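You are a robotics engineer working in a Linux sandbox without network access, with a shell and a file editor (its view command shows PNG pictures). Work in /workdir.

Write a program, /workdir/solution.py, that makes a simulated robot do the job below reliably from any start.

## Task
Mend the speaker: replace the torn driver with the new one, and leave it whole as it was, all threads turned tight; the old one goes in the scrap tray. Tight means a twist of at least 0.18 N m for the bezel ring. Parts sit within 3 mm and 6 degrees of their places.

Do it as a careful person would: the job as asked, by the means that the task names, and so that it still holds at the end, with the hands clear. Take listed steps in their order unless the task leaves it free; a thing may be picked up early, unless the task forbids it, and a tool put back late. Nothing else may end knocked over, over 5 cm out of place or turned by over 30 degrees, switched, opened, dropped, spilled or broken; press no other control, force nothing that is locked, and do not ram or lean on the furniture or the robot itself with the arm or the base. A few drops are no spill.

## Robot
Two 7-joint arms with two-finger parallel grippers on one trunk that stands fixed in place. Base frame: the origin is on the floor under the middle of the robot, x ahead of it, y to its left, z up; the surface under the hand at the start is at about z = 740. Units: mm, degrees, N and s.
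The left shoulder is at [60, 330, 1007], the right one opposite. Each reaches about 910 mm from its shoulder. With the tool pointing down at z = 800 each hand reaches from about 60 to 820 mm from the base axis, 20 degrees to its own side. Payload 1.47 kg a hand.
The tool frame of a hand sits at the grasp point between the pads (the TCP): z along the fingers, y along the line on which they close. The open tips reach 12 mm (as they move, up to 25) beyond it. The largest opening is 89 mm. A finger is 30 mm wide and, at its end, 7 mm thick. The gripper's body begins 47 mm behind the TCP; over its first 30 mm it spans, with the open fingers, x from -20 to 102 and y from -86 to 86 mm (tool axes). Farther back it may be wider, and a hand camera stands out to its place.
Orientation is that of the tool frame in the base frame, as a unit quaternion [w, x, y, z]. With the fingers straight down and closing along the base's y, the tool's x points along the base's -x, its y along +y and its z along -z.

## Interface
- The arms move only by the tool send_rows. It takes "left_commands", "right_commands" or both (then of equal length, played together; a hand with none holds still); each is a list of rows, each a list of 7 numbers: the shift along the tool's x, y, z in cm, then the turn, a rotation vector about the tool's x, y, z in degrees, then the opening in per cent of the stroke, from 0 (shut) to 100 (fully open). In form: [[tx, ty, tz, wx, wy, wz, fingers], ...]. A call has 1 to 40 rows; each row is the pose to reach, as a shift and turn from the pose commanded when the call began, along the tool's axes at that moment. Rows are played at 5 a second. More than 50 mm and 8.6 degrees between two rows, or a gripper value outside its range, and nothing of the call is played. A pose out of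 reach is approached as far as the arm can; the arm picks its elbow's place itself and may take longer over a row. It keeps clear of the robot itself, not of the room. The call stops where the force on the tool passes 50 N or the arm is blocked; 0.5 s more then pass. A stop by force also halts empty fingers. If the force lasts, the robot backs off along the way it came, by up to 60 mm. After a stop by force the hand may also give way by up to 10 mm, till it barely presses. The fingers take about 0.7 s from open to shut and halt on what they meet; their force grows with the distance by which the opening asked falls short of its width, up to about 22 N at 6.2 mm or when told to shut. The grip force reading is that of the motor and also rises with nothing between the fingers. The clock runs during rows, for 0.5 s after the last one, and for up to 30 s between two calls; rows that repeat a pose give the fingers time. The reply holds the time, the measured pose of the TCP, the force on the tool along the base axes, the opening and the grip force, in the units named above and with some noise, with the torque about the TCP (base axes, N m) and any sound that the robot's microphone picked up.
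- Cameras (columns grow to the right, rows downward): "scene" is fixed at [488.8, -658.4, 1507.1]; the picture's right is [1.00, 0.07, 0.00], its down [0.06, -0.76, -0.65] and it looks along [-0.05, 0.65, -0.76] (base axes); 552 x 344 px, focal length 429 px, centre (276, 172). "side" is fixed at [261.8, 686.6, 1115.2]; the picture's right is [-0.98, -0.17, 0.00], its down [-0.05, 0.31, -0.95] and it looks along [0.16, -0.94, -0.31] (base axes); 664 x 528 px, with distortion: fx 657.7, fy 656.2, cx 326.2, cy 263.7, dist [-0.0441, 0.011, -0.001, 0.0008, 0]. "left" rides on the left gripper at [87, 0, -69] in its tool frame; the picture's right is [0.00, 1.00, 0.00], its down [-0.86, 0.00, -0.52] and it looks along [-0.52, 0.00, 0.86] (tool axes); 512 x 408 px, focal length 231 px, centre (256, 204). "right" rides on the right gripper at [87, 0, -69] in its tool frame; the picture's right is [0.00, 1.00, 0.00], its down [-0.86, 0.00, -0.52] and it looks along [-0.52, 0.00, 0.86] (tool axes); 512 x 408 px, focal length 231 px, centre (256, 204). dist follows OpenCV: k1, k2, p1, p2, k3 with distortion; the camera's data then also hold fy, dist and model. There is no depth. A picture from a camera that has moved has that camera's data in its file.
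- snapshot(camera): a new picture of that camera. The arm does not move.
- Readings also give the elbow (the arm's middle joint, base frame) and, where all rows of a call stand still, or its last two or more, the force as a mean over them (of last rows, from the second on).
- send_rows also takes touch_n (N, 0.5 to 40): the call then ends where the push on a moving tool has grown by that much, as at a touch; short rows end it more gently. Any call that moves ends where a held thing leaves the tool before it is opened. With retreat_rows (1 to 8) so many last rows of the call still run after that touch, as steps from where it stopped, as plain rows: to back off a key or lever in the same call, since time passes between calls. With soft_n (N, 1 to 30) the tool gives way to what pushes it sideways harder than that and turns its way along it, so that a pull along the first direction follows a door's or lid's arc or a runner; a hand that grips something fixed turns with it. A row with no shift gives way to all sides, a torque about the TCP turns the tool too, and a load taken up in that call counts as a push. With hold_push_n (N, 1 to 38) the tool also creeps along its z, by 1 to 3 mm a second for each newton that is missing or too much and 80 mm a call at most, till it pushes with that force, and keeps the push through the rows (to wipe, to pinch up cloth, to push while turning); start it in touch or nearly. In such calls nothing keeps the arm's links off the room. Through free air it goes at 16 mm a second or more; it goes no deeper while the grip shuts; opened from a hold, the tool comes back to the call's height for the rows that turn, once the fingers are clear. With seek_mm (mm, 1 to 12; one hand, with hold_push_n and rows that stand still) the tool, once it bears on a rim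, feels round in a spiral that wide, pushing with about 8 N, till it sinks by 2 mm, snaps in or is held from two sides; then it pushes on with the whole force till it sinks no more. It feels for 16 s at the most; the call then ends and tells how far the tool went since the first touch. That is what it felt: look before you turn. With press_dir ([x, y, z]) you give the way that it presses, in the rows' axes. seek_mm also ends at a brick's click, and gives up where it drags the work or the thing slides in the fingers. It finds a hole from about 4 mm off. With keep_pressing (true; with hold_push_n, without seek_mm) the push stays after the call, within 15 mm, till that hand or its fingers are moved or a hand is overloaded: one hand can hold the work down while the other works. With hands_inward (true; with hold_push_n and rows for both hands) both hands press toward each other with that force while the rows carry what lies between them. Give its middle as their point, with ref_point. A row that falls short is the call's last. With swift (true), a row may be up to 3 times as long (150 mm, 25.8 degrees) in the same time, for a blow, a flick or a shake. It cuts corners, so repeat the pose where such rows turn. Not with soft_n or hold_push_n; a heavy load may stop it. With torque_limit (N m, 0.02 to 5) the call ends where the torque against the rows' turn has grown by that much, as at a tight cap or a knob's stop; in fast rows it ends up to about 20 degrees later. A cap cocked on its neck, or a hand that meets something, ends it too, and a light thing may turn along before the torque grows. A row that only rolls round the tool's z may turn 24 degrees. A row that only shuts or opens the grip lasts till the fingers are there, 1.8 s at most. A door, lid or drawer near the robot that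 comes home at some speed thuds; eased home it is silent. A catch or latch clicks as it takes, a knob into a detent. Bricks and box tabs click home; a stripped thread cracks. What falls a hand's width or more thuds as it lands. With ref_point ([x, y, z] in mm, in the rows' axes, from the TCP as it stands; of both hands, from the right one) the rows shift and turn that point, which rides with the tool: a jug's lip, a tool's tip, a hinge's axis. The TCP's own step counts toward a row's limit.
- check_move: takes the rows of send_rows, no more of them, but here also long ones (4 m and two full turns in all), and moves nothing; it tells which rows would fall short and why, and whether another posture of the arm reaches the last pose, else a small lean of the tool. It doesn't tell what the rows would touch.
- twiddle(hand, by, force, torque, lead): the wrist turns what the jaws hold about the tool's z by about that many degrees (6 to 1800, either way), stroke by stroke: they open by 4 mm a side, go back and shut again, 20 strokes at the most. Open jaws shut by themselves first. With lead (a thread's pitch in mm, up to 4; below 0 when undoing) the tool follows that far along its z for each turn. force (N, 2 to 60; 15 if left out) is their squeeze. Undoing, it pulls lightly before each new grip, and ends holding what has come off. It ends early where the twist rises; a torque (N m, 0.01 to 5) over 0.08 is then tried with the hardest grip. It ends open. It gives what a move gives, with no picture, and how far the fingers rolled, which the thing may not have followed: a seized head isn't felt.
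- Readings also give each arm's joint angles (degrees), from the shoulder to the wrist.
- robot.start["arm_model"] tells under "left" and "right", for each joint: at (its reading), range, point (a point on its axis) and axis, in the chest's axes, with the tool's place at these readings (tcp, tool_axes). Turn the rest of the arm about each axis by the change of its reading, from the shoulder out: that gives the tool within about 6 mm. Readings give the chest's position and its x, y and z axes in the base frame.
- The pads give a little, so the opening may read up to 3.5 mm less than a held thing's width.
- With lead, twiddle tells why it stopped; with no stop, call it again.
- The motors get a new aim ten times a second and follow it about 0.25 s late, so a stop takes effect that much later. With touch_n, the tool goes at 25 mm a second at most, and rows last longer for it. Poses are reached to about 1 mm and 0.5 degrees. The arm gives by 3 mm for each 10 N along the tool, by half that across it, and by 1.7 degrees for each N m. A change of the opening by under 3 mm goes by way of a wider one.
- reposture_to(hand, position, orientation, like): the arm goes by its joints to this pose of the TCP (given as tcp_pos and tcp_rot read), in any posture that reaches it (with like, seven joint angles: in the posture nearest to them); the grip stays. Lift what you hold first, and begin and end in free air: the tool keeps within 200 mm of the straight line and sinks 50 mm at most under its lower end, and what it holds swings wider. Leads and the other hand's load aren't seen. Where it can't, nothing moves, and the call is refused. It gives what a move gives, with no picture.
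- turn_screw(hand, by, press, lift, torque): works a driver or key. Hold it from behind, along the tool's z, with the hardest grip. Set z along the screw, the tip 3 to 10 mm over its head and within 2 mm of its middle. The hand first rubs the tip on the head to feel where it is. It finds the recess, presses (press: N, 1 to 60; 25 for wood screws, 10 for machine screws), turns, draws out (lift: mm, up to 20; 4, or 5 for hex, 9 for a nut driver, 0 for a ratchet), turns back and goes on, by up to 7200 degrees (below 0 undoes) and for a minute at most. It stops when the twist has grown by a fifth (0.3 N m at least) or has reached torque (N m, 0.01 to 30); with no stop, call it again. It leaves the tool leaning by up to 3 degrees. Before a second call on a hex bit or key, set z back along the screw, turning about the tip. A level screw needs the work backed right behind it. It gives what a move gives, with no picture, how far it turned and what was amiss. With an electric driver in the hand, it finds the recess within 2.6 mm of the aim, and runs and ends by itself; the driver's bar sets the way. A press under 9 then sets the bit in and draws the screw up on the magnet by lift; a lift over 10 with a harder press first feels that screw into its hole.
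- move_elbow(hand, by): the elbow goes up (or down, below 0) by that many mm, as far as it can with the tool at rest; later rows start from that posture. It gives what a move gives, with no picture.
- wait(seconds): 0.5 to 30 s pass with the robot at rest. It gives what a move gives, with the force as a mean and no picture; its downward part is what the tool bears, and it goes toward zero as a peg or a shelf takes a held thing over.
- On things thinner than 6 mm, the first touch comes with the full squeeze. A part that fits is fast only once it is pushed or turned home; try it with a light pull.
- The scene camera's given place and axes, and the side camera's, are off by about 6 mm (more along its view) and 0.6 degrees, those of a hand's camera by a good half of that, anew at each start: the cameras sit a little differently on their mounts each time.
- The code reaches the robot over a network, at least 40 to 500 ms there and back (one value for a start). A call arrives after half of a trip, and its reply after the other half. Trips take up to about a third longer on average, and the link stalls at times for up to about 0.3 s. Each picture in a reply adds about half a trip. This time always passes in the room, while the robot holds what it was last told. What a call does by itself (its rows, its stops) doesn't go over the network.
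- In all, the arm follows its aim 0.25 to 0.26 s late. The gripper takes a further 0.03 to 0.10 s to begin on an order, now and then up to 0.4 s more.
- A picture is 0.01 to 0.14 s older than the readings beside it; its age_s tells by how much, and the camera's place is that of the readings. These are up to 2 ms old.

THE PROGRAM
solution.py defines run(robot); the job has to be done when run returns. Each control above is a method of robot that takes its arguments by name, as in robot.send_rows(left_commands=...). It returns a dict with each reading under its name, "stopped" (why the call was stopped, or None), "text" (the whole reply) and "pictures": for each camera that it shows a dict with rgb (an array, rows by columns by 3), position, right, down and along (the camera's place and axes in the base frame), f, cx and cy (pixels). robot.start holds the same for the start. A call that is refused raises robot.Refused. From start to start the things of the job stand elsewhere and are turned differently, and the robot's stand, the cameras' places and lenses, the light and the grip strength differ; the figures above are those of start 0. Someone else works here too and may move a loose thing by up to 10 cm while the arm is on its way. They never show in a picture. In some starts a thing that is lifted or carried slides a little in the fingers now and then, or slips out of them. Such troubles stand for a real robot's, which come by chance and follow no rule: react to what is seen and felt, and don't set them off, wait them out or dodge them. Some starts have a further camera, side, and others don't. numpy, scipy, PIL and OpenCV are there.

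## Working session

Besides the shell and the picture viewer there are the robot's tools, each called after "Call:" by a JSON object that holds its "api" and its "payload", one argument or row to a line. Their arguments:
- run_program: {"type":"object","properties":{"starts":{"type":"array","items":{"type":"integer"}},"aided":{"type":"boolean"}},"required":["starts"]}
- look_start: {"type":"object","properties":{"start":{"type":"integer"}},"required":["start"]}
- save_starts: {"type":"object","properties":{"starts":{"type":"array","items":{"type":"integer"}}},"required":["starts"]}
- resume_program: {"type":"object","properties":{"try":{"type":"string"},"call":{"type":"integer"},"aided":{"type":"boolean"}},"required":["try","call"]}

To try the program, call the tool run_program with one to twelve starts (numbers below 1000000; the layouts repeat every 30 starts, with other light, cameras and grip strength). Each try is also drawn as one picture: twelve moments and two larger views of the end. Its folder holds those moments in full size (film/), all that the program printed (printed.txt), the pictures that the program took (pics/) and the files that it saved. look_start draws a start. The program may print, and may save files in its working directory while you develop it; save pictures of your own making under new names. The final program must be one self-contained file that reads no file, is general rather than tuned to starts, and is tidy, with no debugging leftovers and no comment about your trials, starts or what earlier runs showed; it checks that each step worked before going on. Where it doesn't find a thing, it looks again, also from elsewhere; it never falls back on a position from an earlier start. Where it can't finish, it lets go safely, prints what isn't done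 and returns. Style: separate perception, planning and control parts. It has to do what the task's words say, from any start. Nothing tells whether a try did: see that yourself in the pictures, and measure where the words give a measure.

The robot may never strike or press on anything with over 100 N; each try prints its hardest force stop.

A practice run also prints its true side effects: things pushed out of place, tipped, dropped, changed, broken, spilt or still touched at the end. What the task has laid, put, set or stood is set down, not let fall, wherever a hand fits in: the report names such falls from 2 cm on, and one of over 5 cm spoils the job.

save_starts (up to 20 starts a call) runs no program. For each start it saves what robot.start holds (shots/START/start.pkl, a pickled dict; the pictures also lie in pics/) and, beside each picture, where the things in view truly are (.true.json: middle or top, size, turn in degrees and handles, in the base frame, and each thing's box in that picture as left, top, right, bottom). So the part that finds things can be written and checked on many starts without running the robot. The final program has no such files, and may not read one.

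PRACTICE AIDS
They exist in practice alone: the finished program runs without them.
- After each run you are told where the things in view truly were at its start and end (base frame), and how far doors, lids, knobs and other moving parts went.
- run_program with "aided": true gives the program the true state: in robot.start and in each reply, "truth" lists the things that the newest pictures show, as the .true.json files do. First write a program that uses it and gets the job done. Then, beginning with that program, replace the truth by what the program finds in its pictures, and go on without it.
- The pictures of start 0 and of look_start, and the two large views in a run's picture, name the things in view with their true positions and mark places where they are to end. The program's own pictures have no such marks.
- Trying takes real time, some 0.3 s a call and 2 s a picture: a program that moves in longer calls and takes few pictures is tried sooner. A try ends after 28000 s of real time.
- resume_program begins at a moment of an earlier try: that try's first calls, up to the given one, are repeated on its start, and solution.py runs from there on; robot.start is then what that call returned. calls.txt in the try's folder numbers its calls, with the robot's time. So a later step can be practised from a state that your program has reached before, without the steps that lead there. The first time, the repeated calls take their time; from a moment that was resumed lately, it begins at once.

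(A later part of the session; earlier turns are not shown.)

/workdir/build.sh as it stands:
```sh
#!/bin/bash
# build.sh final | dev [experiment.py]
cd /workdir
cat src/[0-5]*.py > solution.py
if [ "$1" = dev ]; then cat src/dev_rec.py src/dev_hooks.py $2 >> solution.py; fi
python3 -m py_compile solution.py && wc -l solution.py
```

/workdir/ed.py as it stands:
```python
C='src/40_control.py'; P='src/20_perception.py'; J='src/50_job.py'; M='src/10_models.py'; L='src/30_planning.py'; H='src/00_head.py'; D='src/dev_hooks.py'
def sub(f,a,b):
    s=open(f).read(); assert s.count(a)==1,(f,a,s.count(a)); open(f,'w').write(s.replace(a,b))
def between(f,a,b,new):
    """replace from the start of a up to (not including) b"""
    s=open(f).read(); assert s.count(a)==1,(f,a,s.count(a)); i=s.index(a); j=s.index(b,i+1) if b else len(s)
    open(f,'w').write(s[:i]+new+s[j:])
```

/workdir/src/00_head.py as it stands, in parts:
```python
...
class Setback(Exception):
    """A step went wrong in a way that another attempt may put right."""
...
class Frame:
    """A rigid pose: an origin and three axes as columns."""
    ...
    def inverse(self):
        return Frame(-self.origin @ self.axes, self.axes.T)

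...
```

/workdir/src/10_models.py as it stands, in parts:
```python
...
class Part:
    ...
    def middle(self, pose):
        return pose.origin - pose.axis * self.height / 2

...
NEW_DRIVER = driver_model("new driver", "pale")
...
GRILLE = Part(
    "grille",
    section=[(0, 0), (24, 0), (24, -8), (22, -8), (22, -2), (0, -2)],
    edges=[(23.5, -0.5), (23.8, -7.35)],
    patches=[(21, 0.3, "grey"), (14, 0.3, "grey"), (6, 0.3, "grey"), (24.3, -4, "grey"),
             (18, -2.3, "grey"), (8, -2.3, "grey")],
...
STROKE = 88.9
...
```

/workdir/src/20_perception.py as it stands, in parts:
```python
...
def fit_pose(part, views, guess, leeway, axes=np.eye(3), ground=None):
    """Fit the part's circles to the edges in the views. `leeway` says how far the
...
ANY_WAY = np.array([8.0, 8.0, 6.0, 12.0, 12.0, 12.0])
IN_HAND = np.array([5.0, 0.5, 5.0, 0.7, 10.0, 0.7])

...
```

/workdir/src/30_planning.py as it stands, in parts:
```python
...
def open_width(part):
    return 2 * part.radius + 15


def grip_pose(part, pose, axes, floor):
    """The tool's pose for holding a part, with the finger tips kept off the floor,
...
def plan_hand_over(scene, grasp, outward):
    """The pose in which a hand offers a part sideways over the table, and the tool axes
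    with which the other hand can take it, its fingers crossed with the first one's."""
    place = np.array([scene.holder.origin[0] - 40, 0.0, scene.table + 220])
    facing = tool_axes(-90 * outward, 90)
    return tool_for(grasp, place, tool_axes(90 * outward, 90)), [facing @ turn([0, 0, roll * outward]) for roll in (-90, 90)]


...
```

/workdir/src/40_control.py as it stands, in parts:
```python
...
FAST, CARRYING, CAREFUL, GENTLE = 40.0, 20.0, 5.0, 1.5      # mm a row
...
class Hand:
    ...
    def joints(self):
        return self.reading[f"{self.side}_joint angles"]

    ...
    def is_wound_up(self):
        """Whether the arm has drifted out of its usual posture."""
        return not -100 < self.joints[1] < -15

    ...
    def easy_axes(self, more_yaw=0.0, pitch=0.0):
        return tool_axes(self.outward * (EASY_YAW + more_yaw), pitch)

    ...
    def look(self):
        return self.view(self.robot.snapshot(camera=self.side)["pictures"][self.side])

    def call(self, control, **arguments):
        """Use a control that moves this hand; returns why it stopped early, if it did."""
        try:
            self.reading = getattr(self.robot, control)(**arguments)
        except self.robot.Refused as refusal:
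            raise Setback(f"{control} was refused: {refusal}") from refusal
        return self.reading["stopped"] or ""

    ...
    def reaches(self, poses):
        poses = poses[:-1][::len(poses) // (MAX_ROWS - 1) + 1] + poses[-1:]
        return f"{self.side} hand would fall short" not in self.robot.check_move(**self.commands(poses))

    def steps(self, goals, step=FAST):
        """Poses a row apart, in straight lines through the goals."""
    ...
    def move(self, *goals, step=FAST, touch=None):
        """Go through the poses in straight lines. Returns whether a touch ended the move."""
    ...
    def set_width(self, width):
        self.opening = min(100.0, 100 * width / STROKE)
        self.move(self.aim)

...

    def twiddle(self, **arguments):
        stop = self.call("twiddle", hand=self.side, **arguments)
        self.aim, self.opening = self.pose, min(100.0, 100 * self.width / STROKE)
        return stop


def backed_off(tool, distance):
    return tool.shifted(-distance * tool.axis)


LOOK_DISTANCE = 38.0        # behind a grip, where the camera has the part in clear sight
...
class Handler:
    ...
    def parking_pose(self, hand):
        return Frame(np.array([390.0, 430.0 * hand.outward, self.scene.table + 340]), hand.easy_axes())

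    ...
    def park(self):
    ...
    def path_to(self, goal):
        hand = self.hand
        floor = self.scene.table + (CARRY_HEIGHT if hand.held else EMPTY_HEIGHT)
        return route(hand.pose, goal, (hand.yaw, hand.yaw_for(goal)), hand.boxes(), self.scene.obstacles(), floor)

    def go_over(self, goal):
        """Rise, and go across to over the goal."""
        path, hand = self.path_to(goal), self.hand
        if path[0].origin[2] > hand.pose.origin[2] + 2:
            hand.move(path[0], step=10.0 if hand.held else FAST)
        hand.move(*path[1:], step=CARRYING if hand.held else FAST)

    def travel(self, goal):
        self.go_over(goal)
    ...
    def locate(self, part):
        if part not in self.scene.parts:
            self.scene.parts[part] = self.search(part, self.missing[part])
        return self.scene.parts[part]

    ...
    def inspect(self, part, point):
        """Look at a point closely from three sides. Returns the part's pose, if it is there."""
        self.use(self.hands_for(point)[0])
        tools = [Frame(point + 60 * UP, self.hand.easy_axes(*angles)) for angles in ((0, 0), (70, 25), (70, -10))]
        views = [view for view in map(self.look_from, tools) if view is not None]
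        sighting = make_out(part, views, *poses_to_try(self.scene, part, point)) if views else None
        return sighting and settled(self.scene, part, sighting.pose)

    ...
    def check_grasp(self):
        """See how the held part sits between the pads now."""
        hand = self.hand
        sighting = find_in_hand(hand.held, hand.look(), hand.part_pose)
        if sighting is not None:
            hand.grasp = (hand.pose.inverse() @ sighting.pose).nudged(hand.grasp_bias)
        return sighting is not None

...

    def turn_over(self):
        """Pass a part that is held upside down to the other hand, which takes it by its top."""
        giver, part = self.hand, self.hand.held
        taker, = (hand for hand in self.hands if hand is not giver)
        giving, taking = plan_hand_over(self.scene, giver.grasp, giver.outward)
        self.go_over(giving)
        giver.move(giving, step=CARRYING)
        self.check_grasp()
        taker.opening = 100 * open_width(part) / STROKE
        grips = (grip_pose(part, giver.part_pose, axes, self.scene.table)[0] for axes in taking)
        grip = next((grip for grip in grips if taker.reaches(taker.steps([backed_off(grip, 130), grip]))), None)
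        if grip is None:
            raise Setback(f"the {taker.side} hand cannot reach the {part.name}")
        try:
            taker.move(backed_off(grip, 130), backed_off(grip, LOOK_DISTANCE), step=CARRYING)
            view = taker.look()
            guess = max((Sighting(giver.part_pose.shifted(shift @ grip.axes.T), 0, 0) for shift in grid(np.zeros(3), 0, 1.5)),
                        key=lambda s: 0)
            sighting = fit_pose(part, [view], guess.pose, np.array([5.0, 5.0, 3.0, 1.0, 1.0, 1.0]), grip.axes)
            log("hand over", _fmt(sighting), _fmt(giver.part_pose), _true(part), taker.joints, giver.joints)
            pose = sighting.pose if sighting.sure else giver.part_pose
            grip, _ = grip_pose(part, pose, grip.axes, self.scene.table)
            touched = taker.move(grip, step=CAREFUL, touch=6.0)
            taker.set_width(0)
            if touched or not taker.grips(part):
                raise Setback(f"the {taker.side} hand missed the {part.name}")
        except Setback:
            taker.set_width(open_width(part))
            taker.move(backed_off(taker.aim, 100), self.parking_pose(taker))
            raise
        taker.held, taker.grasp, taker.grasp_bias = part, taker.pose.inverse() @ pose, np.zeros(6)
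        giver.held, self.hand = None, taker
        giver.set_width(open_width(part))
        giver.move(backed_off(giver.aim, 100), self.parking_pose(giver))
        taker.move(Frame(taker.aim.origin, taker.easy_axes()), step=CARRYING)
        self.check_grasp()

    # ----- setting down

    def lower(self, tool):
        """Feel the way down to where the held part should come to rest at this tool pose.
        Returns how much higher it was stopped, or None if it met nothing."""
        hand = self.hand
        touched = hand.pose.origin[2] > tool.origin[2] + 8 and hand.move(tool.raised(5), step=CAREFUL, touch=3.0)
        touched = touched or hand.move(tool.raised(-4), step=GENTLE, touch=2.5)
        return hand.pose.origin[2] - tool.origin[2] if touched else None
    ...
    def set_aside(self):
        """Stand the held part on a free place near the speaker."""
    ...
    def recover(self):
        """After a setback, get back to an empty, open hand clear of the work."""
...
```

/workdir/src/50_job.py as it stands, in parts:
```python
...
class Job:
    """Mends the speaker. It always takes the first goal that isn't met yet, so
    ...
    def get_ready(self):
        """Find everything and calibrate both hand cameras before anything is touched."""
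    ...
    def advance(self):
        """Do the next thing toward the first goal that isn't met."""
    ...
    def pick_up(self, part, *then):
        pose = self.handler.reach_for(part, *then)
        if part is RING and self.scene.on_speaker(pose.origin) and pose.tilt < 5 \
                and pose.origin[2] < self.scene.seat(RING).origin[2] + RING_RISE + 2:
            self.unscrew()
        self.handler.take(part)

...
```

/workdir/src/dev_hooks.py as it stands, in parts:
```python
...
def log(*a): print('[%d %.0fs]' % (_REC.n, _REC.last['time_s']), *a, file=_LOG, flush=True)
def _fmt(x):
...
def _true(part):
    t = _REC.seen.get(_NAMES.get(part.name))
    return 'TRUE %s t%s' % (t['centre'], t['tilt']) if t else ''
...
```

View /workdir/view/a.png

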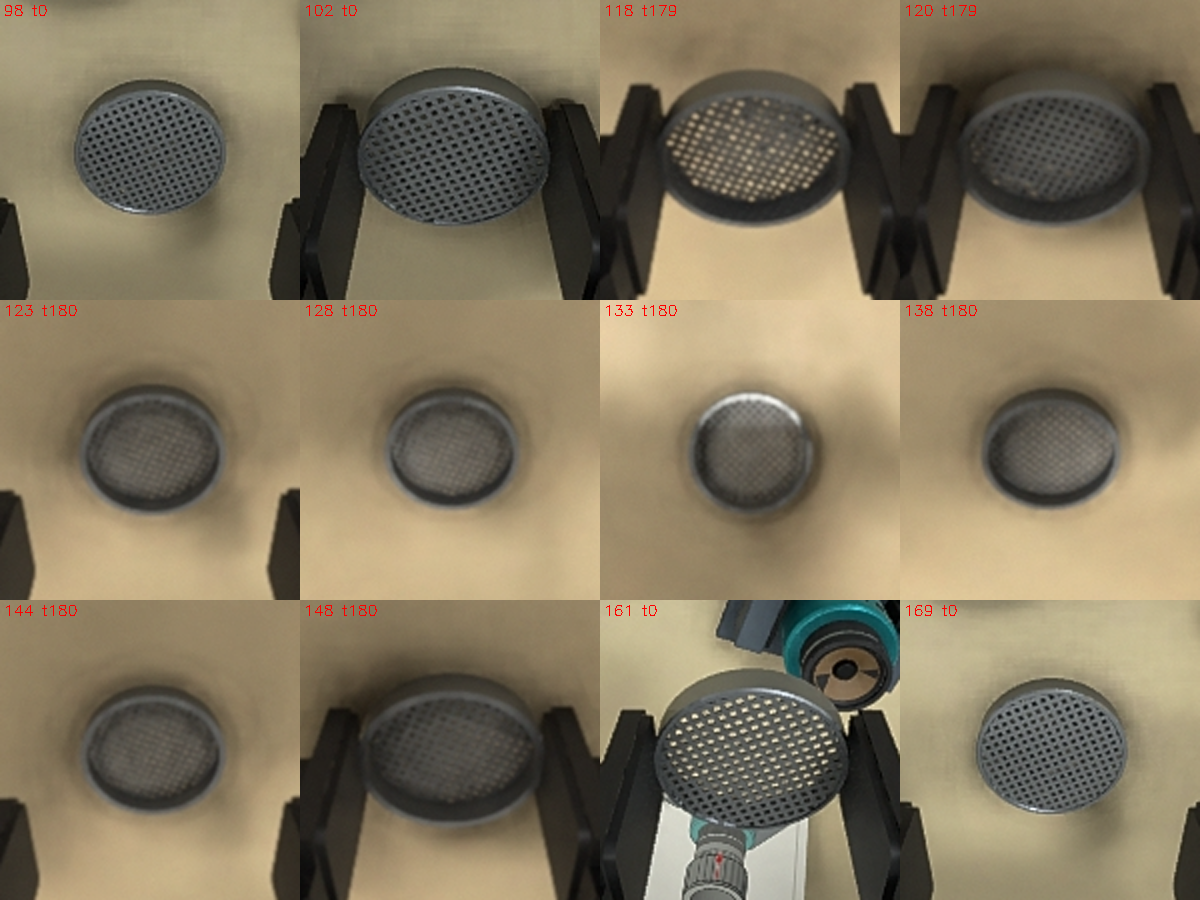

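```bash
cd /workdir && python3 - <<'E'
from ed import *
sub(C,'''    def twiddle(self, **arguments):''','''    def level_elbow(self):
        """Keep the elbow out at its side; left alone, it creeps up and over the shoulder."""
        height = self.reading[f"{self.side}_elbow"][2] - self.shoulder[2]
        if not 30 < height < 215 and not self.is_wound_up:
            self.call("move_elbow", hand=self.side, by=150 - height)
            self.aim = self.pose

    def twiddle(self, **arguments):''')
sub(C,'''        """Whether the arm has drifted out of its usual posture."""
        return not -100 < self.joints[1] < -15''','''        """Whether the upper arm has swung past its dead point over the shoulder."""
        return self.joints[1] > -5''')
sub(C,'''        path, hand = self.path_to(goal), self.hand
        if path[0].origin[2] > hand.pose.origin[2] + 2:
            hand.move(path[0], step=10.0 if hand.held else FAST)
        hand.move(*path[1:], step=CARRYING if hand.held else FAST)
''','''        path, hand = self.path_to(goal), self.hand
        if path[0].origin[2] > hand.pose.origin[2] + 2:
            hand.move(path[0], step=10.0 if hand.held else FAST)
        hand.level_elbow()
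        hand.move(*path[1:], step=CARRYING if hand.held else FAST)
''')
between(C,'    def turn_over(self):','    # ----- setting down','''    def turn_over(self):
        """Pass a part that is held upside down to the other hand, which takes it by its top."""
        giver, part = self.hand, self.hand.held
        taker, = (hand for hand in self.hands if hand is not giver)
        offer, ways_to_take = plan_hand_over(self.scene, giver.grasp, giver.outward)
        self.go_over(offer)
        giver.move(offer, step=CARRYING)
        try:
            self.take_from(giver, taker, ways_to_take)
        finally:
            empty = giver if taker.held else taker
            empty.set_width(open_width(part))
            empty.move(backed_off(empty.aim, 100), self.parking_pose(empty))
        taker.move(Frame(taker.aim.origin, taker.easy_axes()), step=CARRYING)
        self.check_grasp()

    def take_from(self, giver, taker, ways_to_take):
        part, pose = giver.held, giver.part_pose
        grips = [grip_pose(part, pose, axes, self.scene.table)[0] for axes in ways_to_take]
        grip = next((grip for grip in grips if taker.reaches(taker.steps([backed_off(grip, 130), grip]))), grips[0])
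        taker.opening = 100 * open_width(part) / STROKE
        taker.move(backed_off(grip, 130), backed_off(grip, LOOK_DISTANCE), step=CARRYING)
        sighting = fit_pose(part, [taker.look()], pose, OFFERED, grip.axes)
        pose = sighting.pose if sighting.sure else pose
        touched = taker.move(grip_pose(part, pose, grip.axes, self.scene.table)[0], step=CAREFUL, touch=6.0)
        taker.set_width(0)
        if touched or not taker.grips(part):
            raise Setback(f"the {taker.side} hand missed the {part.name}")
        taker.held, taker.grasp, taker.grasp_bias = part, taker.pose.inverse() @ pose, np.zeros(6)
        giver.held, self.hand = None, taker

''')
sub(P,'IN_HAND = np.array','OFFERED = np.array([5.0, 5.0, 3.0, 1.0, 1.0, 1.0])\nIN_HAND = np.array')
E
cat > e3.py <<'E'
def dev_run(robot):
    job=Job(robot); H=job.handler; sc=job.scene
    job.get_ready()
    for _ in range(2): job.advance()
    for part in (GRILLE,NEW_DRIVER):
      for attempt in range(2):
        try:
            if part is GRILLE: H.inspect(part,part.middle(H.locate(part)))
            job.pick_up(part)
            H.turn_over()
            H.set_aside()
            pose=H.inspect(part,part.middle(sc.parts[part])); log('inspected',_fmt(pose),_true(part))
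            job.pick_up(part)
            H.turn_over()
            H.set_aside()
            break
        except Setback as e:
            log(e); H.recover()
    H.park()
E
./build.sh dev e3.py
```

```text
1785 solution.py
```

Call:
{"api": "run_program", "payload": {
  "starts": [14,15,16,17,18],
  "aided": true
}}

```text
start 14: the program ran to its end; ended at 867 s after 518 calls; force stops 0; side effects: none; picture: runs/015_start14/film.png
truly, at the start (base frame, mm): driver middle [507.0, -132.0, 754.0], turned -136.0 degrees; round grille middle [410.0, -60.0, 828.0], turned -90.0 degrees; bezel ring middle [410.0, -60.0, 820.0], turned -90.0 degrees; torn driver middle [410.0, -60.0, 810.0], turned -90.0 degrees; can scrap top [330.0, 219.0, 744.0], turned -93.0 degrees; scrap tray middle [330.0, 219.0, 752.0], turned -93.0 degrees; leaflet middle [708.0, 33.0, 873.0], turned -75.0 degrees
truly, at the end (base frame, mm): driver middle [291.0, 62.0, 754.0], turned -103.0 degrees; round grille middle [430.0, -260.0, 744.0], turned 87.0 degrees; bezel ring middle [332.0, -200.0, 755.0], turned 85.0 degrees; torn driver middle [410.0, -60.0, 810.0], turned -90.0 degrees; can scrap top [330.0, 219.0, 744.0], turned -93.0 degrees; leaflet middle [708.0, 33.0, 873.0], turned -75.0 degrees; scrap tray middle [330.0, 219.0, 752.0], turned -93.0 degrees

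    try: (globals().get('dev_run') or _final_run)(_REC)
         ~~~~~~~~~~~~~~~~~~~~~~~~~~~~~~~~~~~~~~~~^^^^^^
  File "solution.py", line 1775, in dev_run
    job.pick_up(part)
    ~~~~~~~~~~~^^^^^^
  File "solution.py", line 1518, in pick_up
    pose = self.handler.reach_for(part, *then)
  File "solution.py", line 1741, in g
    try: r = f(self, *a, **k)
             ~^^^^^^^^^^^^^^^
  File "solution.py", line 1245, in reach_for
    pose = self.locate(part)
  File "solution.py", line 1191, in locate
    self.scene.parts[part] = self.search(part, self.missing[part])
                             ~~~~~~~~~~~^^^^^^^^^^^^^^^^^^^^^^^^^^
  File "solution.py", line 1741, in g
    try: r = f(self, *a, **k)
             ~^^^^^^^^^^^^^^^
  File "solution.py", line 1213, in search
    raise Trouble(f"the {part.name} is nowhere to be seen")
<run_path>.Trouble: the new driver is nowhere to be seen

start 15: the program ran to its end; ended at 1094 s after 640 calls; force stops 0; side effects: none; picture: runs/015_start15/film.png
truly, at the start (base frame, mm): driver middle [487.0, -227.0, 754.0], turned -8.0 degrees; round grille middle [460.0, 40.0, 828.0], turned -90.0 degrees; bezel ring middle [460.0, 40.0, 820.0], turned -90.0 degrees; torn driver middle [460.0, 40.0, 810.0], turned -90.0 degrees; can scrap top [513.0, 230.0, 744.0], turned -115.0 degrees; scrap tray middle [513.0, 230.0, 752.0], turned -115.0 degrees
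truly, at the end (base frame, mm): driver middle [361.0, 334.0, 754.0], turned 100.0 degrees; round grille middle [331.0, 178.0, 744.0], turned 10.0 degrees; bezel ring middle [379.0, -99.0, 755.0], turned -93.0 degrees; torn driver middle [460.0, 40.0, 810.0], turned -90.0 degrees; can scrap top [513.0, 230.0, 744.0], turned -115.0 degrees; scrap tray middle [513.0, 230.0, 752.0], turned -115.0 degrees; leaflet middle [732.0, -84.0, 873.0], turned -82.0 degrees

    try: (globals().get('dev_run') or _final_run)(_REC)
         ~~~~~~~~~~~~~~~~~~~~~~~~~~~~~~~~~~~~~~~~^^^^^^
  File "solution.py", line 1775, in dev_run
    job.pick_up(part)
    ~~~~~~~~~~~^^^^^^
  File "solution.py", line 1518, in pick_up
    pose = self.handler.reach_for(part, *then)
  File "solution.py", line 1741, in g
    try: r = f(self, *a, **k)
             ~^^^^^^^^^^^^^^^
  File "solution.py", line 1245, in reach_for
    pose = self.locate(part)
  File "solution.py", line 1191, in locate
    self.scene.parts[part] = self.search(part, self.missing[part])
                             ~~~~~~~~~~~^^^^^^^^^^^^^^^^^^^^^^^^^^
  File "solution.py", line 1741, in g
    try: r = f(self, *a, **k)
             ~^^^^^^^^^^^^^^^
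  File "solution.py", line 1213, in search
    raise Trouble(f"the {part.name} is nowhere to be seen")
<run_path>.Trouble: the new driver is nowhere to be seen

start 16: the program ran to its end; ended at 351 s after 187 calls; force stops 0; side effects: can grille is still touched; picture: runs/015_start16/film.png
truly, at the start (base frame, mm): driver middle [569.0, -194.0, 754.0], turned 119.0 degrees; round grille middle [510.0, -60.0, 828.0], turned -90.0 degrees; bezel ring middle [510.0, -60.0, 820.0], turned -90.0 degrees; torn driver middle [510.0, -60.0, 810.0], turned -90.0 degrees; can scrap top [438.0, 130.0, 744.0], turned -83.0 degrees; scrap tray middle [438.0, 130.0, 752.0], turned -83.0 degrees; leaflet middle [796.0, 37.0, 873.0], turned -104.0 degrees
truly, at the end (base frame, mm): driver middle [569.0, -194.0, 754.0], turned 119.0 degrees; round grille middle [495.0, 253.0, 754.0], turned -180.0 degrees; bezel ring middle [429.0, -199.0, 755.0], turned -95.0 degrees; torn driver middle [510.0, -60.0, 810.0], turned -90.0 degrees; can scrap top [438.0, 130.0, 744.0], turned -83.0 degrees; scrap tray middle [438.0, 130.0, 752.0], turned -83.0 degrees; leaflet middle [796.0, 37.0, 873.0], turned -104.0 degrees; spider ring middle [420.0, -600.0, 746.0], turned -90.0 degrees; voice coil middle [410.0, -720.0, 769.0], turned -90.0 degrees; woofer cone middle [580.0, -650.0, 755.0], turned -90.0 degrees
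Traceback (most recent call last):
  File "solution.py", line 1764, in run
    try: (globals().get('dev_run') or _final_run)(_REC)
         ~~~~~~~~~~~~~~~~~~~~~~~~~~~~~~~~~~~~~~~~^^^^^^
  File "solution.py", line 1777, in dev_run
    H.set_aside()
    ~~~~~~~~~~~^^
  File "solution.py", line 1358, in set_aside
    raise Trouble(f"there is no free place for the {hand.held.name}")
<run_path>.Trouble: there is no free place for the grille

start 17: the program ran to its end; ended at 927 s after 590 calls; force stops 0; side effects: none; picture: runs/015_start17/film.png
truly, at the start (base frame, mm): driver middle [425.0, -209.0, 754.0], turned -120.0 degrees; round grille middle [410.0, -60.0, 828.0], turned -90.0 degrees; bezel ring middle [410.0, -60.0, 820.0], turned -90.0 degrees; torn driver middle [410.0, -60.0, 810.0], turned -90.0 degrees; can scrap top [352.0, 115.0, 744.0], turned -84.0 degrees; scrap tray middle [352.0, 115.0, 752.0], turned -84.0 degrees; leaflet middle [657.0, 30.0, 873.0], turned -86.0 degrees
truly, at the end (base frame, mm): driver middle [410.0, 260.0, 754.0], turned -151.0 degrees; round grille middle [292.0, -20.0, 744.0], turned -118.0 degrees; bezel ring middle [310.0, -200.0, 755.0], turned -95.0 degrees; torn driver middle [410.0, -60.0, 810.0], turned -90.0 degrees; can scrap top [352.0, 115.0, 744.0], turned -84.0 degrees; scrap tray middle [352.0, 115.0, 752.0], turned -84.0 degrees; leaflet middle [657.0, 30.0, 873.0], turned -86.0 degrees

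    try: (globals().get('dev_run') or _final_run)(_REC)
         ~~~~~~~~~~~~~~~~~~~~~~~~~~~~~~~~~~~~~~~~^^^^^^
  File "solution.py", line 1775, in dev_run
    job.pick_up(part)
    ~~~~~~~~~~~^^^^^^
  File "solution.py", line 1518, in pick_up
    pose = self.handler.reach_for(part, *then)
  File "solution.py", line 1741, in g
    try: r = f(self, *a, **k)
             ~^^^^^^^^^^^^^^^
  File "solution.py", line 1245, in reach_for
    pose = self.locate(part)
  File "solution.py", line 1191, in locate
    self.scene.parts[part] = self.search(part, self.missing[part])
                             ~~~~~~~~~~~^^^^^^^^^^^^^^^^^^^^^^^^^^
  File "solution.py", line 1741, in g
    try: r = f(self, *a, **k)
             ~^^^^^^^^^^^^^^^
  File "solution.py", line 1213, in search
    raise Trouble(f"the {part.name} is nowhere to be seen")
<run_path>.Trouble: the new driver is nowhere to be seen

start 18: the program ran to its end; ended at 628 s after 316 calls; force stops 0; side effects: can grille is still touched; picture: runs/015_start18/film.png
truly, at the start (base frame, mm): driver middle [509.0, 74.0, 754.0], turned -40.0 degrees; round grille middle [410.0, 40.0, 828.0], turned -90.0 degrees; bezel ring middle [410.0, 40.0, 820.0], turned -90.0 degrees; torn driver middle [410.0, 40.0, 810.0], turned -90.0 degrees; can scrap top [332.0, 253.0, 744.0], turned -119.0 degrees; scrap tray middle [332.0, 253.0, 752.0], turned -119.0 degrees; leaflet middle [705.0, 105.0, 873.0], turned -101.0 degrees
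truly, at the end (base frame, mm): driver middle [509.0, 74.0, 754.0], turned -40.0 degrees; round grille middle [311.0, -192.0, 817.0], turned 131.0 degrees; bezel ring middle [330.0, -99.0, 755.0], turned -94.0 degrees; torn driver middle [410.0, 40.0, 810.0], turned -90.0 degrees; can scrap top [330.0, 249.0, 744.0], turned -119.0 degrees; spider ring middle [320.0, -500.0, 746.0], turned -90.0 degrees; woofer cone middle [480.0, -550.0, 755.0], turned -90.0 degrees; voice coil middle [310.0, -620.0, 769.0], turned -90.0 degrees; scrap tray middle [330.0, 249.0, 752.0], turned -119.0 degrees
Traceback (most recent call last):
  File "solution.py", line 1764, in run
    try: (globals().get('dev_run') or _final_run)(_REC)
         ~~~~~~~~~~~~~~~~~~~~~~~~~~~~~~~~~~~~~~~~^^^^^^
  File "solution.py", line 1781, in dev_run
    H.set_aside()
    ~~~~~~~~~~~^^
  File "solution.py", line 1358, in set_aside
    raise Trouble(f"there is no free place for the {hand.held.name}")
<run_path>.Trouble: there is no free place for the grille
```

```bash
cd /workdir && grep -h "!!\|inspected\|unwind\|CHECK\|Error\|calibrate \[" runs/015_start*/log.txt | cut -c1-170
```

```text
[0 0s] unwind right
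[2 3s] unwind left
[24 32s]     calibrate [[-1.5 -0.4 -3.7  0.2  0.3 -0.4] [410.  -59.8 834.8] 1.00]  3.2s
[53 72s]     calibrate [[-1.6  0.3 -1.2  0.1  0.2  0.3] [409.7 -60.  835.4] 0.94]  3.6s
[160 333s] inspected F([290.6  59.8 740.1] t180.0 h-41) TRUE [290.0, 60.0, 744.0] t180
[220 446s]   !! let_go Setback('the new driver is not where it was')
[235 467s]    CHECK left hand would fall short: row 4, 5 (row 4: joint 1 at its end (1 is at the shoulder); short by 0.0 mm and 3.0 degrees; another posture of the arm re
[314 578s]    CHECK left hand would fall short: row 5 (row 5: joint 1 at its end (1 is at the shoulder); short by 4.0 mm and 2.0 degrees; another posture of the arm reach
[337 614s]    CHECK right hand would fall short: row 8, 9, 10 (row 8: joint 1 at its end (1 is at the shoulder); short by 29.0 mm and 2.0 degrees; another posture of the 
[341 621s]    CHECK right hand would fall short: row 2, 3, 4, 5 (row 2: joint 1 at its end (1 is at the shoulder); short by 0.0 mm and 3.0 degrees; no clear posture reach
[365 654s]    CHECK left hand would fall short: row 5, 6, 7, 8 (row 5: the arm would meet the robot's body; short by 18.0 mm and 2.0 degrees; another posture of the arm r
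[366 654s]    CHECK left hand would fall short: row 8, 9, 10 (row 8: the arm would meet the robot's body; short by 19.0 mm and 12.0 degrees; no clear posture reaches the 
[367 654s]    CHECK left hand would fall short: row 6, 7, 8, 9 (row 6: the arm would meet the robot's body; short by 4.0 mm and 2.0 degrees; another posture of the arm re
[368 654s]    CHECK left hand would fall short: row 8 (row 8: joint 2, 4 at its end (1 is at the shoulder); short by 6.0 mm and 0.0 degrees; another posture of the arm re
[369 654s]    CHECK left hand would fall short: row 8, 9, 10 (row 8: the arm would meet the robot's body; short by 14.0 mm and 8.0 degrees; another posture of the arm rea
[386 685s]    CHECK right hand would fall short: row 8, 9 (row 8: joint 2, 4 at its end (1 is at the shoulder); short by 2.0 mm and 12.0 degrees; another posture of the a
[392 692s]    CHECK right hand would fall short: row 3, 4, 5, 6, 7, 8, 9, 10 (row 3: the arm would meet the robot's body; short by 6.0 mm and 2.0 degrees; no clear postur
[393 692s]    CHECK right hand would fall short: row 4, 5, 6, 7, 8, 9, 10 (row 4: the arm would meet the robot's body; short by 20.0 mm and 3.0 degrees; another posture o
[394 692s]    CHECK right hand would fall short: row 4, 5, 6, 7, 8, 9, 10 (row 4: the arm would meet the robot's body; short by 9.0 mm and 0.0 degrees; no clear posture r
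[518 866s]   !! search Trouble('the new driver is nowhere to be seen')
[0 0s] unwind left
[2 3s] unwind right
[24 31s]     calibrate [[ 1.2  4.3 -0.1  0.4  0.2 -0.5] [459.9  40.3 835.4] 0.98]  3.2s
[52 71s]     calibrate [[-2.1 -0.6 -1.   0.4  0.7 -0.1] [460.3  39.9 836.1] 0.95]  3.8s
[171 377s]   !! set_down Setback('the grille slipped out of the fingers')
[255 495s] inspected F([ 481.  -119.8  740.7] t180.0 h-25) TRUE [480.0, -119.0, 744.0] t0
[323 631s]   !! let_go Setback('the new driver is not where it was')
[400 738s]    CHECK left hand would fall short: row 7, 8 (row 7: the arm would meet the robot's body; short by 15.0 mm and 1.0 degrees; another posture of the arm reaches
[546 958s]    CHECK right hand would fall short: row 4, 5 (row 4: joint 1 at its end (1 is at the shoulder); short by 1.0 mm and 5.0 degrees; another posture of the arm r
[640 1094s]   !! search Trouble('the new driver is nowhere to be seen')
[0 0s] unwind right
[2 3s] unwind left
[16 23s]    CHECK left hand would fall short: row 5, 6 (row 5: joint 1 at its end (1 is at the shoulder); short by 2.0 mm and 6.0 degrees; another posture of the arm reac
[20 29s]     calibrate [[ 2.9 -1.6  6.2 -0.  -0.1 -0. ] [510.  -59.9 835.3] 1.00]  2.8s
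[49 73s]     calibrate [[-3.5 -1.4 -4.6  0.7  0.1 -0.1] [510.4 -60.2 836. ] 0.85]  3.2s
[135 312s]    CHECK left hand would fall short: row 5, 6, 7, 8, 9, 10, 11, 12, 13, 14 (row 5: joint 1 at its end (1 is at the shoulder); short by 21.0 mm and 1.0 degrees;
[136 312s]    CHECK left hand would fall short: row 5, 6, 7, 8, 9, 10, 11, 12, 13, 14 (row 5: joint 1 at its end (1 is at the shoulder); short by 17.0 mm and 1.0 degrees;
[137 312s]    CHECK left hand would fall short: row 5, 6, 7, 8, 9, 10, 11, 12, 13, 14 (row 5: joint 1 at its end (1 is at the shoulder); short by 24.0 mm and 1.0 degrees;
[138 312s]    CHECK left hand would fall short: row 5, 6, 7, 8, 9, 10, 11, 12, 13, 14 (row 5: joint 1 at its end (1 is at the shoulder); short by 13.0 mm and 1.0 degrees;
[139 312s]    CHECK left hand would fall short: row 5, 6, 7, 8, 9, 10, 11, 12, 13, 14 (row 5: joint 1 at its end (1 is at the shoulder); short by 26.0 mm and 2.0 degrees;
[140 312s]    CHECK left hand would fall short: row 5, 6, 7, 8, 9, 10, 11, 12, 13, 14 (row 5: joint 1 at its end (1 is at the shoulder); short by 29.0 mm and 4.0 degrees;
[141 312s]    CHECK left hand would fall short: row 5, 6, 7, 8, 9, 10, 11, 12, 13, 14 (row 5: joint 1 at its end (1 is at the shoulder); short by 31.0 mm and 5.0 degrees;
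[142 312s]    CHECK left hand would fall short: row 5, 6, 7, 8, 9, 10, 11, 12, 13, 14 (row 5: joint 1 at its end (1 is at the shoulder); short by 33.0 mm and 7.0 degrees;
[143 312s]    CHECK left hand would fall short: row 5, 6, 7, 8, 9, 10, 11, 12, 13, 14 (row 5: joint 1 at its end (1 is at the shoulder); short by 25.0 mm and 1.0 degrees;
[144 312s]    CHECK left hand would fall short: row 5, 6, 7, 8, 9, 10, 11, 12, 13, 14 (row 5: joint 1 at its end (1 is at the shoulder); short by 21.0 mm and 1.0 degrees;
[145 312s]    CHECK left hand would fall short: row 5, 6, 7, 8, 9, 10, 11, 12, 13, 14 (row 5: joint 1 at its end (1 is at the shoulder); short by 28.0 mm and 1.0 degrees;
[146 312s]    CHECK left hand would fall short: row 5, 6, 7, 8, 9, 10, 11, 12, 13, 14 (row 5: joint 1 at its end (1 is at the shoulder); short by 18.0 mm and 2.0 degrees;
[147 312s]    CHECK left hand would fall short: row 5, 6, 7, 8, 9, 10, 11, 12, 13, 14 (row 5: joint 1 at its end (1 is at the shoulder); short by 31.0 mm and 2.0 degrees;
[148 312s]    CHECK left hand would fall short: row 5, 6, 7, 8, 9, 10, 11, 12, 13, 14 (row 5: joint 1 at its end (1 is at the shoulder); short by 33.0 mm and 4.0 degrees;
[149 312s]    CHECK left hand would fall short: row 4, 5, 6, 7, 8, 9, 10, 11, 12, 13, 14 (row 4: joint 1 at its end (1 is at the shoulder); short by 3.0 mm and 0.0 degree
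[150 312s]    CHECK left hand would fall short: row 5, 6, 7, 8, 9, 10, 11, 12, 13, 14, 15 (row 5: joint 1 at its end (1 is at the shoulder); short by 28.0 mm and 5.0 degr
[151 312s]    CHECK left hand would fall short: row 5 (row 5: joint 1 at its end (1 is at the shoulder); short by 37.0 mm and 1.0 degrees; another posture of the arm reac
[158 326s]    CHECK left hand would fall short: row 2, 3, 4, 5, 6, 7, 8, 9, 10, 11 (row 2: joint 1 at its end (1 is at the shoulder); short by 11.0 mm and 0.0 degrees; no
[159 326s]    CHECK left hand would fall short: row 2, 3, 4, 5, 6, 7, 8, 9, 10, 11 (row 2: joint 1 at its end (1 is at the shoulder); short by 9.0 mm and 0.0 degrees; ano
[160 326s]    CHECK left hand would fall short: row 2, 3, 4, 5, 6, 7, 8, 9, 10, 11 (row 2: joint 1 at its end (1 is at the shoulder); short by 11.0 mm and 1.0 degrees; no
[161 326s]    CHECK left hand would fall short: row 2, 3, 4, 5, 6, 7, 8, 9, 10 (row 2: joint 1 at its end (1 is at the shoulder); short by 11.0 mm and 1.0 degrees; anothe
[162 326s]    CHECK left hand would fall short: row 2, 3, 4, 5, 6, 7, 8, 9, 10, 11 (row 2: joint 1 at its end (1 is at the shoulder); short by 13.0 mm and 2.0 degrees; no
[163 326s]    CHECK left hand would fall short: row 2, 3, 4, 5, 6, 7, 8, 9, 10, 11 (row 2: joint 1 at its end (1 is at the shoulder); short by 14.0 mm and 3.0 degrees; no
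[164 326s]    CHECK left hand would fall short: row 2, 3, 4, 5, 6, 7, 8, 9, 10, 11 (row 2: joint 1 at its end (1 is at the shoulder); short by 15.0 mm and 4.0 degrees; no
[165 326s]    CHECK left hand would fall short: row 2, 3, 4, 5, 6, 7, 8, 9, 10, 11 (row 2: joint 1 at its end (1 is at the shoulder); short by 17.0 mm and 5.0 degrees; no
[172 345s]    CHECK left hand would fall short: row 13, 14, 15, 16, 17, 18, 19, 20 (row 13: joint 1 at its end (1 is at the shoulder); short by 13.0 mm and 0.0 degrees; n
[173 345s]    CHECK left hand would fall short: row 14, 15, 16, 17, 18, 19, 20 (row 14: joint 1 at its end (1 is at the shoulder); short by 27.0 mm and 1.0 degrees; anoth
[174 345s]    CHECK left hand would fall short: row 13, 14, 15, 16, 17, 18, 19, 20, 21 (row 13: joint 1 at its end (1 is at the shoulder); short by 9.0 mm and 0.0 degrees
[175 345s]    CHECK left hand would fall short: row 14, 15, 16, 17, 18, 19, 20 (row 14: joint 1 at its end (1 is at the shoulder); short by 9.0 mm and 1.0 degrees; anothe
[176 345s]    CHECK left hand would fall short: row 13, 14, 15, 16, 17, 18, 19, 20, 21 (row 13: joint 1 at its end (1 is at the shoulder); short by 22.0 mm and 1.0 degree
[177 345s]    CHECK left hand would fall short: row 12, 13, 14, 15, 16, 17, 18, 19, 20, 21 (row 12: joint 1 at its end (1 is at the shoulder); short by 6.0 mm and 0.0 deg
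[178 345s]    CHECK left hand would fall short: row 12, 13, 14, 15, 16, 17, 18, 19, 20, 21 (row 12: joint 1 at its end (1 is at the shoulder); short by 15.0 mm and 2.0 de
[179 345s]    CHECK left hand would fall short: row 12, 13, 14, 15, 16, 17, 18, 19, 20, 21 (row 12: joint 1 at its end (1 is at the shoulder); short by 24.0 mm and 3.0 de
[180 345s]    CHECK left hand would fall short: row 14, 15, 16, 17, 18, 19, 20, 21 (row 14: joint 1 at its end (1 is at the shoulder); short by 22.0 mm and 0.0 degrees; a
[181 345s]    CHECK left hand would fall short: row 15, 16, 17, 18, 19, 20, 21 (row 15: joint 1 at its end (1 is at the shoulder); short by 34.0 mm and 1.0 degrees; anoth
[182 345s]    CHECK left hand would fall short: row 14, 15, 16, 17, 18, 19, 20, 21 (row 14: joint 1 at its end (1 is at the shoulder); short by 40.0 mm and 1.0 degrees; a
[183 345s]    CHECK left hand would fall short: row 14, 15, 16, 17, 18, 19, 20 (row 14: joint 1 at its end (1 is at the shoulder); short by 3.0 mm and 0.0 degrees; anothe
[184 345s]    CHECK left hand would fall short: row 13, 14, 15, 16, 17, 18, 19, 20, 21 (row 13: joint 1 at its end (1 is at the shoulder); short by 15.0 mm and 1.0 degree
[185 345s]    CHECK left hand would fall short: row 13, 14, 15, 16, 17, 18, 19, 20, 21 (row 13: joint 1 at its end (1 is at the shoulder); short by 26.0 mm and 2.0 degree
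[186 345s]    CHECK left hand would fall short: row 12, 13, 14, 15, 16, 17, 18, 19, 20, 21 (row 12: joint 1 at its end (1 is at the shoulder); short by 6.0 mm and 1.0 deg
[187 345s]    CHECK left hand would fall short: row 12, 13, 14, 15, 16, 17, 18, 19, 20, 21 (row 12: joint 1 at its end (1 is at the shoulder); short by 14.0 mm and 2.0 de
[0 0s] unwind right
[2 3s] unwind left
[24 32s]     calibrate [[ 2.9 -1.7 -4.2 -0.1 -0.1 -0.4] [409.9 -60.1 834.8] 0.94]  3.6s
[53 73s]     calibrate [[-1.8  0.4  2.9  0.1  0.  -0.2] [410.5 -60.1 835.7] 0.92]  3.4s
[142 302s]    CHECK left hand would fall short: row 5, 6, 7, 8, 9, 10, 11, 12, 13, 14 (row 5: joint 1 at its end (1 is at the shoulder); short by 15.0 mm and 0.0 degrees;
[143 302s]    CHECK left hand would fall short: row 5, 6, 7, 8, 9, 10, 11, 12, 13, 14 (row 5: joint 1 at its end (1 is at the shoulder); short by 14.0 mm and 1.0 degrees;
[144 302s]    CHECK left hand would fall short: row 5, 6, 7, 8, 9, 10, 11, 12, 13, 14 (row 5: joint 1 at its end (1 is at the shoulder); short by 15.0 mm and 1.0 degrees;
[145 302s]    CHECK left hand would fall short: row 5, 6, 7, 8, 9, 10, 11, 12, 13, 14 (row 5: joint 1 at its end (1 is at the shoulder); short by 14.0 mm and 1.0 degrees;
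[146 302s]    CHECK left hand would fall short: row 5, 6, 7, 8, 9, 10, 11, 12, 13, 14 (row 5: joint 1 at its end (1 is at the shoulder); short by 15.0 mm and 1.0 degrees;
[147 302s]    CHECK left hand would fall short: row 5, 6, 7, 8, 9, 10, 11, 12, 13, 14 (row 5: joint 1 at its end (1 is at the shoulder); short by 16.0 mm and 2.0 degrees;
[148 302s]    CHECK left hand would fall short: row 5, 6, 7, 8, 9, 10, 11, 12, 13, 14 (row 5: joint 1 at its end (1 is at the shoulder); short by 16.0 mm and 3.0 degrees;
[149 302s]    CHECK left hand would fall short: row 5, 6, 7, 8, 9, 10, 11, 12, 13, 14 (row 5: joint 1 at its end (1 is at the shoulder); short by 17.0 mm and 3.0 degrees;
[150 302s]    CHECK left hand would fall short: row 5, 6, 7, 8, 9, 10, 11, 12, 13, 14, 15 (row 5: joint 1 at its end (1 is at the shoulder); short by 4.0 mm and 0.0 degre
[151 302s]    CHECK left hand would fall short: row 5, 6, 7, 8, 9, 10, 11, 12, 13, 14, 15 (row 5: joint 1 at its end (1 is at the shoulder); short by 4.0 mm and 0.0 degre
[152 302s]    CHECK left hand would fall short: row 5, 6, 7, 8, 9, 10, 11, 12, 13, 14, 15 (row 5: joint 1 at its end (1 is at the shoulder); short by 5.0 mm and 0.0 degre
[153 302s]    CHECK left hand would fall short: row 6, 7, 8, 9, 10, 11, 12, 13, 14, 15 (row 6: joint 1 at its end (1 is at the shoulder); short by 31.0 mm and 3.0 degrees
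[154 302s]    CHECK left hand would fall short: row 5, 6, 7, 8, 9, 10, 11, 12, 13, 14, 15 (row 5: joint 1 at its end (1 is at the shoulder); short by 5.0 mm and 0.0 degre
[155 302s]    CHECK left hand would fall short: row 5, 6, 7, 8, 9, 10, 11, 12, 13, 14, 15 (row 5: joint 1 at its end (1 is at the shoulder); short by 5.0 mm and 0.0 degre
[156 302s]    CHECK left hand would fall short: row 5, 6, 7, 8, 9, 10, 11, 12, 13, 14, 15 (row 5: joint 1 at its end (1 is at the shoulder); short by 6.0 mm and 1.0 degre
[157 302s]    CHECK left hand would fall short: row 5, 6, 7, 8, 9, 10, 11, 12, 13, 14, 15 (row 5: joint 1 at its end (1 is at the shoulder); short by 6.0 mm and 1.0 degre
[183 346s] inspected F([291.9 -99.1 748.2] t0.0 h0) 
[238 443s]    CHECK left hand would fall short: row 12, 13 (row 12: the arm is stretched; short by 7.0 mm and 0.0 degrees; no clear posture reaches the last pose from her
[239 443s]    CHECK left hand would fall short: row 12, 13 (row 12: the arm is stretched; short by 7.0 mm and 0.0 degrees; no clear posture reaches the last pose from her
[240 443s]    CHECK left hand would fall short: row 12, 13 (row 12: the arm is stretched; short by 7.0 mm and 0.0 degrees; no clear posture reaches the last pose from her
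[241 443s]    CHECK left hand would fall short: row 12, 13 (row 12: the arm is stretched; short by 6.0 mm and 1.0 degrees; no clear posture reaches the last pose from her
[242 443s]    CHECK left hand would fall short: row 12, 13 (row 12: the arm is stretched; short by 8.0 mm and 1.0 degrees; no clear posture reaches the last pose from her
[243 443s]    CHECK left hand would fall short: row 12, 13 (row 12: the arm is stretched; short by 9.0 mm and 1.0 degrees; no clear posture reaches the last pose from her
[244 443s]    CHECK left hand would fall short: row 12, 13 (row 12: the arm is stretched; short by 9.0 mm and 2.0 degrees; no clear posture reaches the last pose from her
[245 443s]    CHECK left hand would fall short: row 12, 13 (row 12: the arm is stretched; short by 9.0 mm and 2.0 degrees; no clear posture reaches the last pose from her
[246 443s]    CHECK left hand would fall short: row 14, 15 (row 14: the arm is stretched; short by 27.0 mm and 0.0 degrees; no clear posture reaches the last pose from he
[247 443s]    CHECK left hand would fall short: row 14, 15 (row 14: the arm is stretched; short by 27.0 mm and 1.0 degrees; no clear posture reaches the last pose from he
[248 443s]    CHECK left hand would fall short: row 14, 15 (row 14: the arm is stretched; short by 27.0 mm and 1.0 degrees; no clear posture reaches the last pose from he
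[249 443s]    CHECK left hand would fall short: row 14, 15 (row 14: the arm is stretched; short by 26.0 mm and 2.0 degrees; no clear posture reaches the last pose from he
[250 443s]    CHECK left hand would fall short: row 14, 15 (row 14: the arm is stretched; short by 28.0 mm and 2.0 degrees; no clear posture reaches the last pose from he
[251 443s]    CHECK left hand would fall short: row 14, 15 (row 14: the arm is stretched; short by 28.0 mm and 4.0 degrees; no clear posture reaches the last pose from he
[252 443s]    CHECK left hand would fall short: row 14, 15 (row 14: the arm is stretched; short by 29.0 mm and 5.0 degrees; no clear posture reaches the last pose from he
[253 443s]    CHECK left hand would fall short: row 14, 15 (row 14: the arm is stretched; short by 29.0 mm and 6.0 degrees; no clear posture reaches the last pose from he
[254 443s]    CHECK left hand would fall short: row 13, 14, 15, 16 (row 13: the arm is stretched; short by 16.0 mm and 0.0 degrees; no clear posture reaches the last pose
[255 443s]    CHECK left hand would fall short: row 13, 14, 15, 16 (row 13: the arm is stretched; short by 15.0 mm and 1.0 degrees; no clear posture reaches the last pose
[256 443s]    CHECK left hand would fall short: row 13, 14, 15, 16 (row 13: the arm is stretched; short by 17.0 mm and 1.0 degrees; no clear posture reaches the last pose
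[257 443s]    CHECK left hand would fall short: row 13, 14, 15, 16 (row 13: the arm is stretched; short by 16.0 mm and 1.0 degrees; no clear posture reaches the last pose
[258 443s]    CHECK left hand would fall short: row 13, 14, 15, 16 (row 13: the arm is stretched; short by 18.0 mm and 1.0 degrees; no clear posture reaches the last pose
[259 443s]    CHECK left hand would fall short: row 13, 14, 15, 16 (row 13: the arm is stretched; short by 18.0 mm and 2.0 degrees; no clear posture reaches the last pose
[260 443s]    CHECK left hand would fall short: row 13, 14, 15, 16 (row 13: the arm is stretched; short by 18.0 mm and 3.0 degrees; no clear posture reaches the last pose
[261 443s]    CHECK left hand would fall short: row 13, 14, 15, 16 (row 13: the arm is stretched; short by 18.0 mm and 3.0 degrees; no clear posture reaches the last pose
[271 472s]   !! let_go Setback('the new driver is not where it was')
[366 613s]    CHECK left hand would fall short: row 8 (row 8: joint 2, 4 at its end (1 is at the shoulder); short by 22.0 mm and 0.0 degrees; another posture of the arm r
[367 613s]    CHECK left hand would fall short: row 8, 9, 10 (row 8: the arm would meet the robot's body; short by 17.0 mm and 10.0 degrees; no clear posture reaches the 
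[368 613s]    CHECK left hand would fall short: row 7, 8, 9 (row 7: the arm would meet the robot's body; short by 21.0 mm and 11.0 degrees; another posture of the arm rea
[373 624s]    CHECK left hand would fall short: row 5, 6, 7, 8, 9 (row 5: the arm would meet the robot's body; short by 1.0 mm and 10.0 degrees; another posture of the ar
[398 658s]    CHECK left hand would fall short: row 15, 16 (row 15: the arm would meet the robot's body; short by 30.0 mm and 5.0 degrees; no clear posture reaches the la
[399 658s]    CHECK left hand would fall short: row 13, 14, 15, 16 (row 13: joint 2, 4 at its end (1 is at the shoulder); short by 15.0 mm and 1.0 degrees; no clear postu
[400 658s]    CHECK left hand would fall short: row 15, 16 (row 15: the arm would meet the robot's body; short by 30.0 mm and 0.0 degrees; no clear posture reaches the la
[498 797s]    CHECK right hand would fall short: row 8, 9 (row 8: joint 2, 4 at its end (1 is at the shoulder); short by 2.0 mm and 11.0 degrees; another posture of the a
[509 811s]    CHECK right hand would fall short: row 4, 5, 6, 7, 8, 9 (row 4: the arm would meet the robot's body; short by 0.0 mm and 10.0 degrees; no clear posture reac
[510 811s]    CHECK right hand would fall short: row 3, 4, 5, 6, 7, 8 (row 3: the arm would meet the robot's body; short by 1.0 mm and 9.0 degrees; another posture of the
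[590 927s]   !! search Trouble('the new driver is nowhere to be seen')
[0 0s] unwind left
[2 2s] unwind right
[24 31s]     calibrate [[-2.   2.  -2.3  0.1  0.5 -0.5] [409.9  40.5 835.4] 0.96]  3.4s
[55 76s]     calibrate [[-4.4  5.8 -1.7 -0.1 -0.1 -0.2] [409.9  39.9 835.7] 0.96]  3.5s
[156 341s]   !! let_go Setback('the grille is not where it was')
[159 347s] unwind left
[239 466s] inspected F([ 425.5 -218.9  740.6] t180.0 h-48) TRUE [426.0, -219.0, 744.0] t0
[303 602s]    CHECK left hand would fall short: row 11, 12, 13, 14 (row 11: the arm is stretched; short by 7.0 mm and 8.0 degrees; no clear posture reaches the last pose 
[304 602s]    CHECK left hand would fall short: row 11, 12, 13, 14, 15 (row 11: the arm is stretched; short by 10.0 mm and 11.0 degrees; no clear posture reaches the last
```

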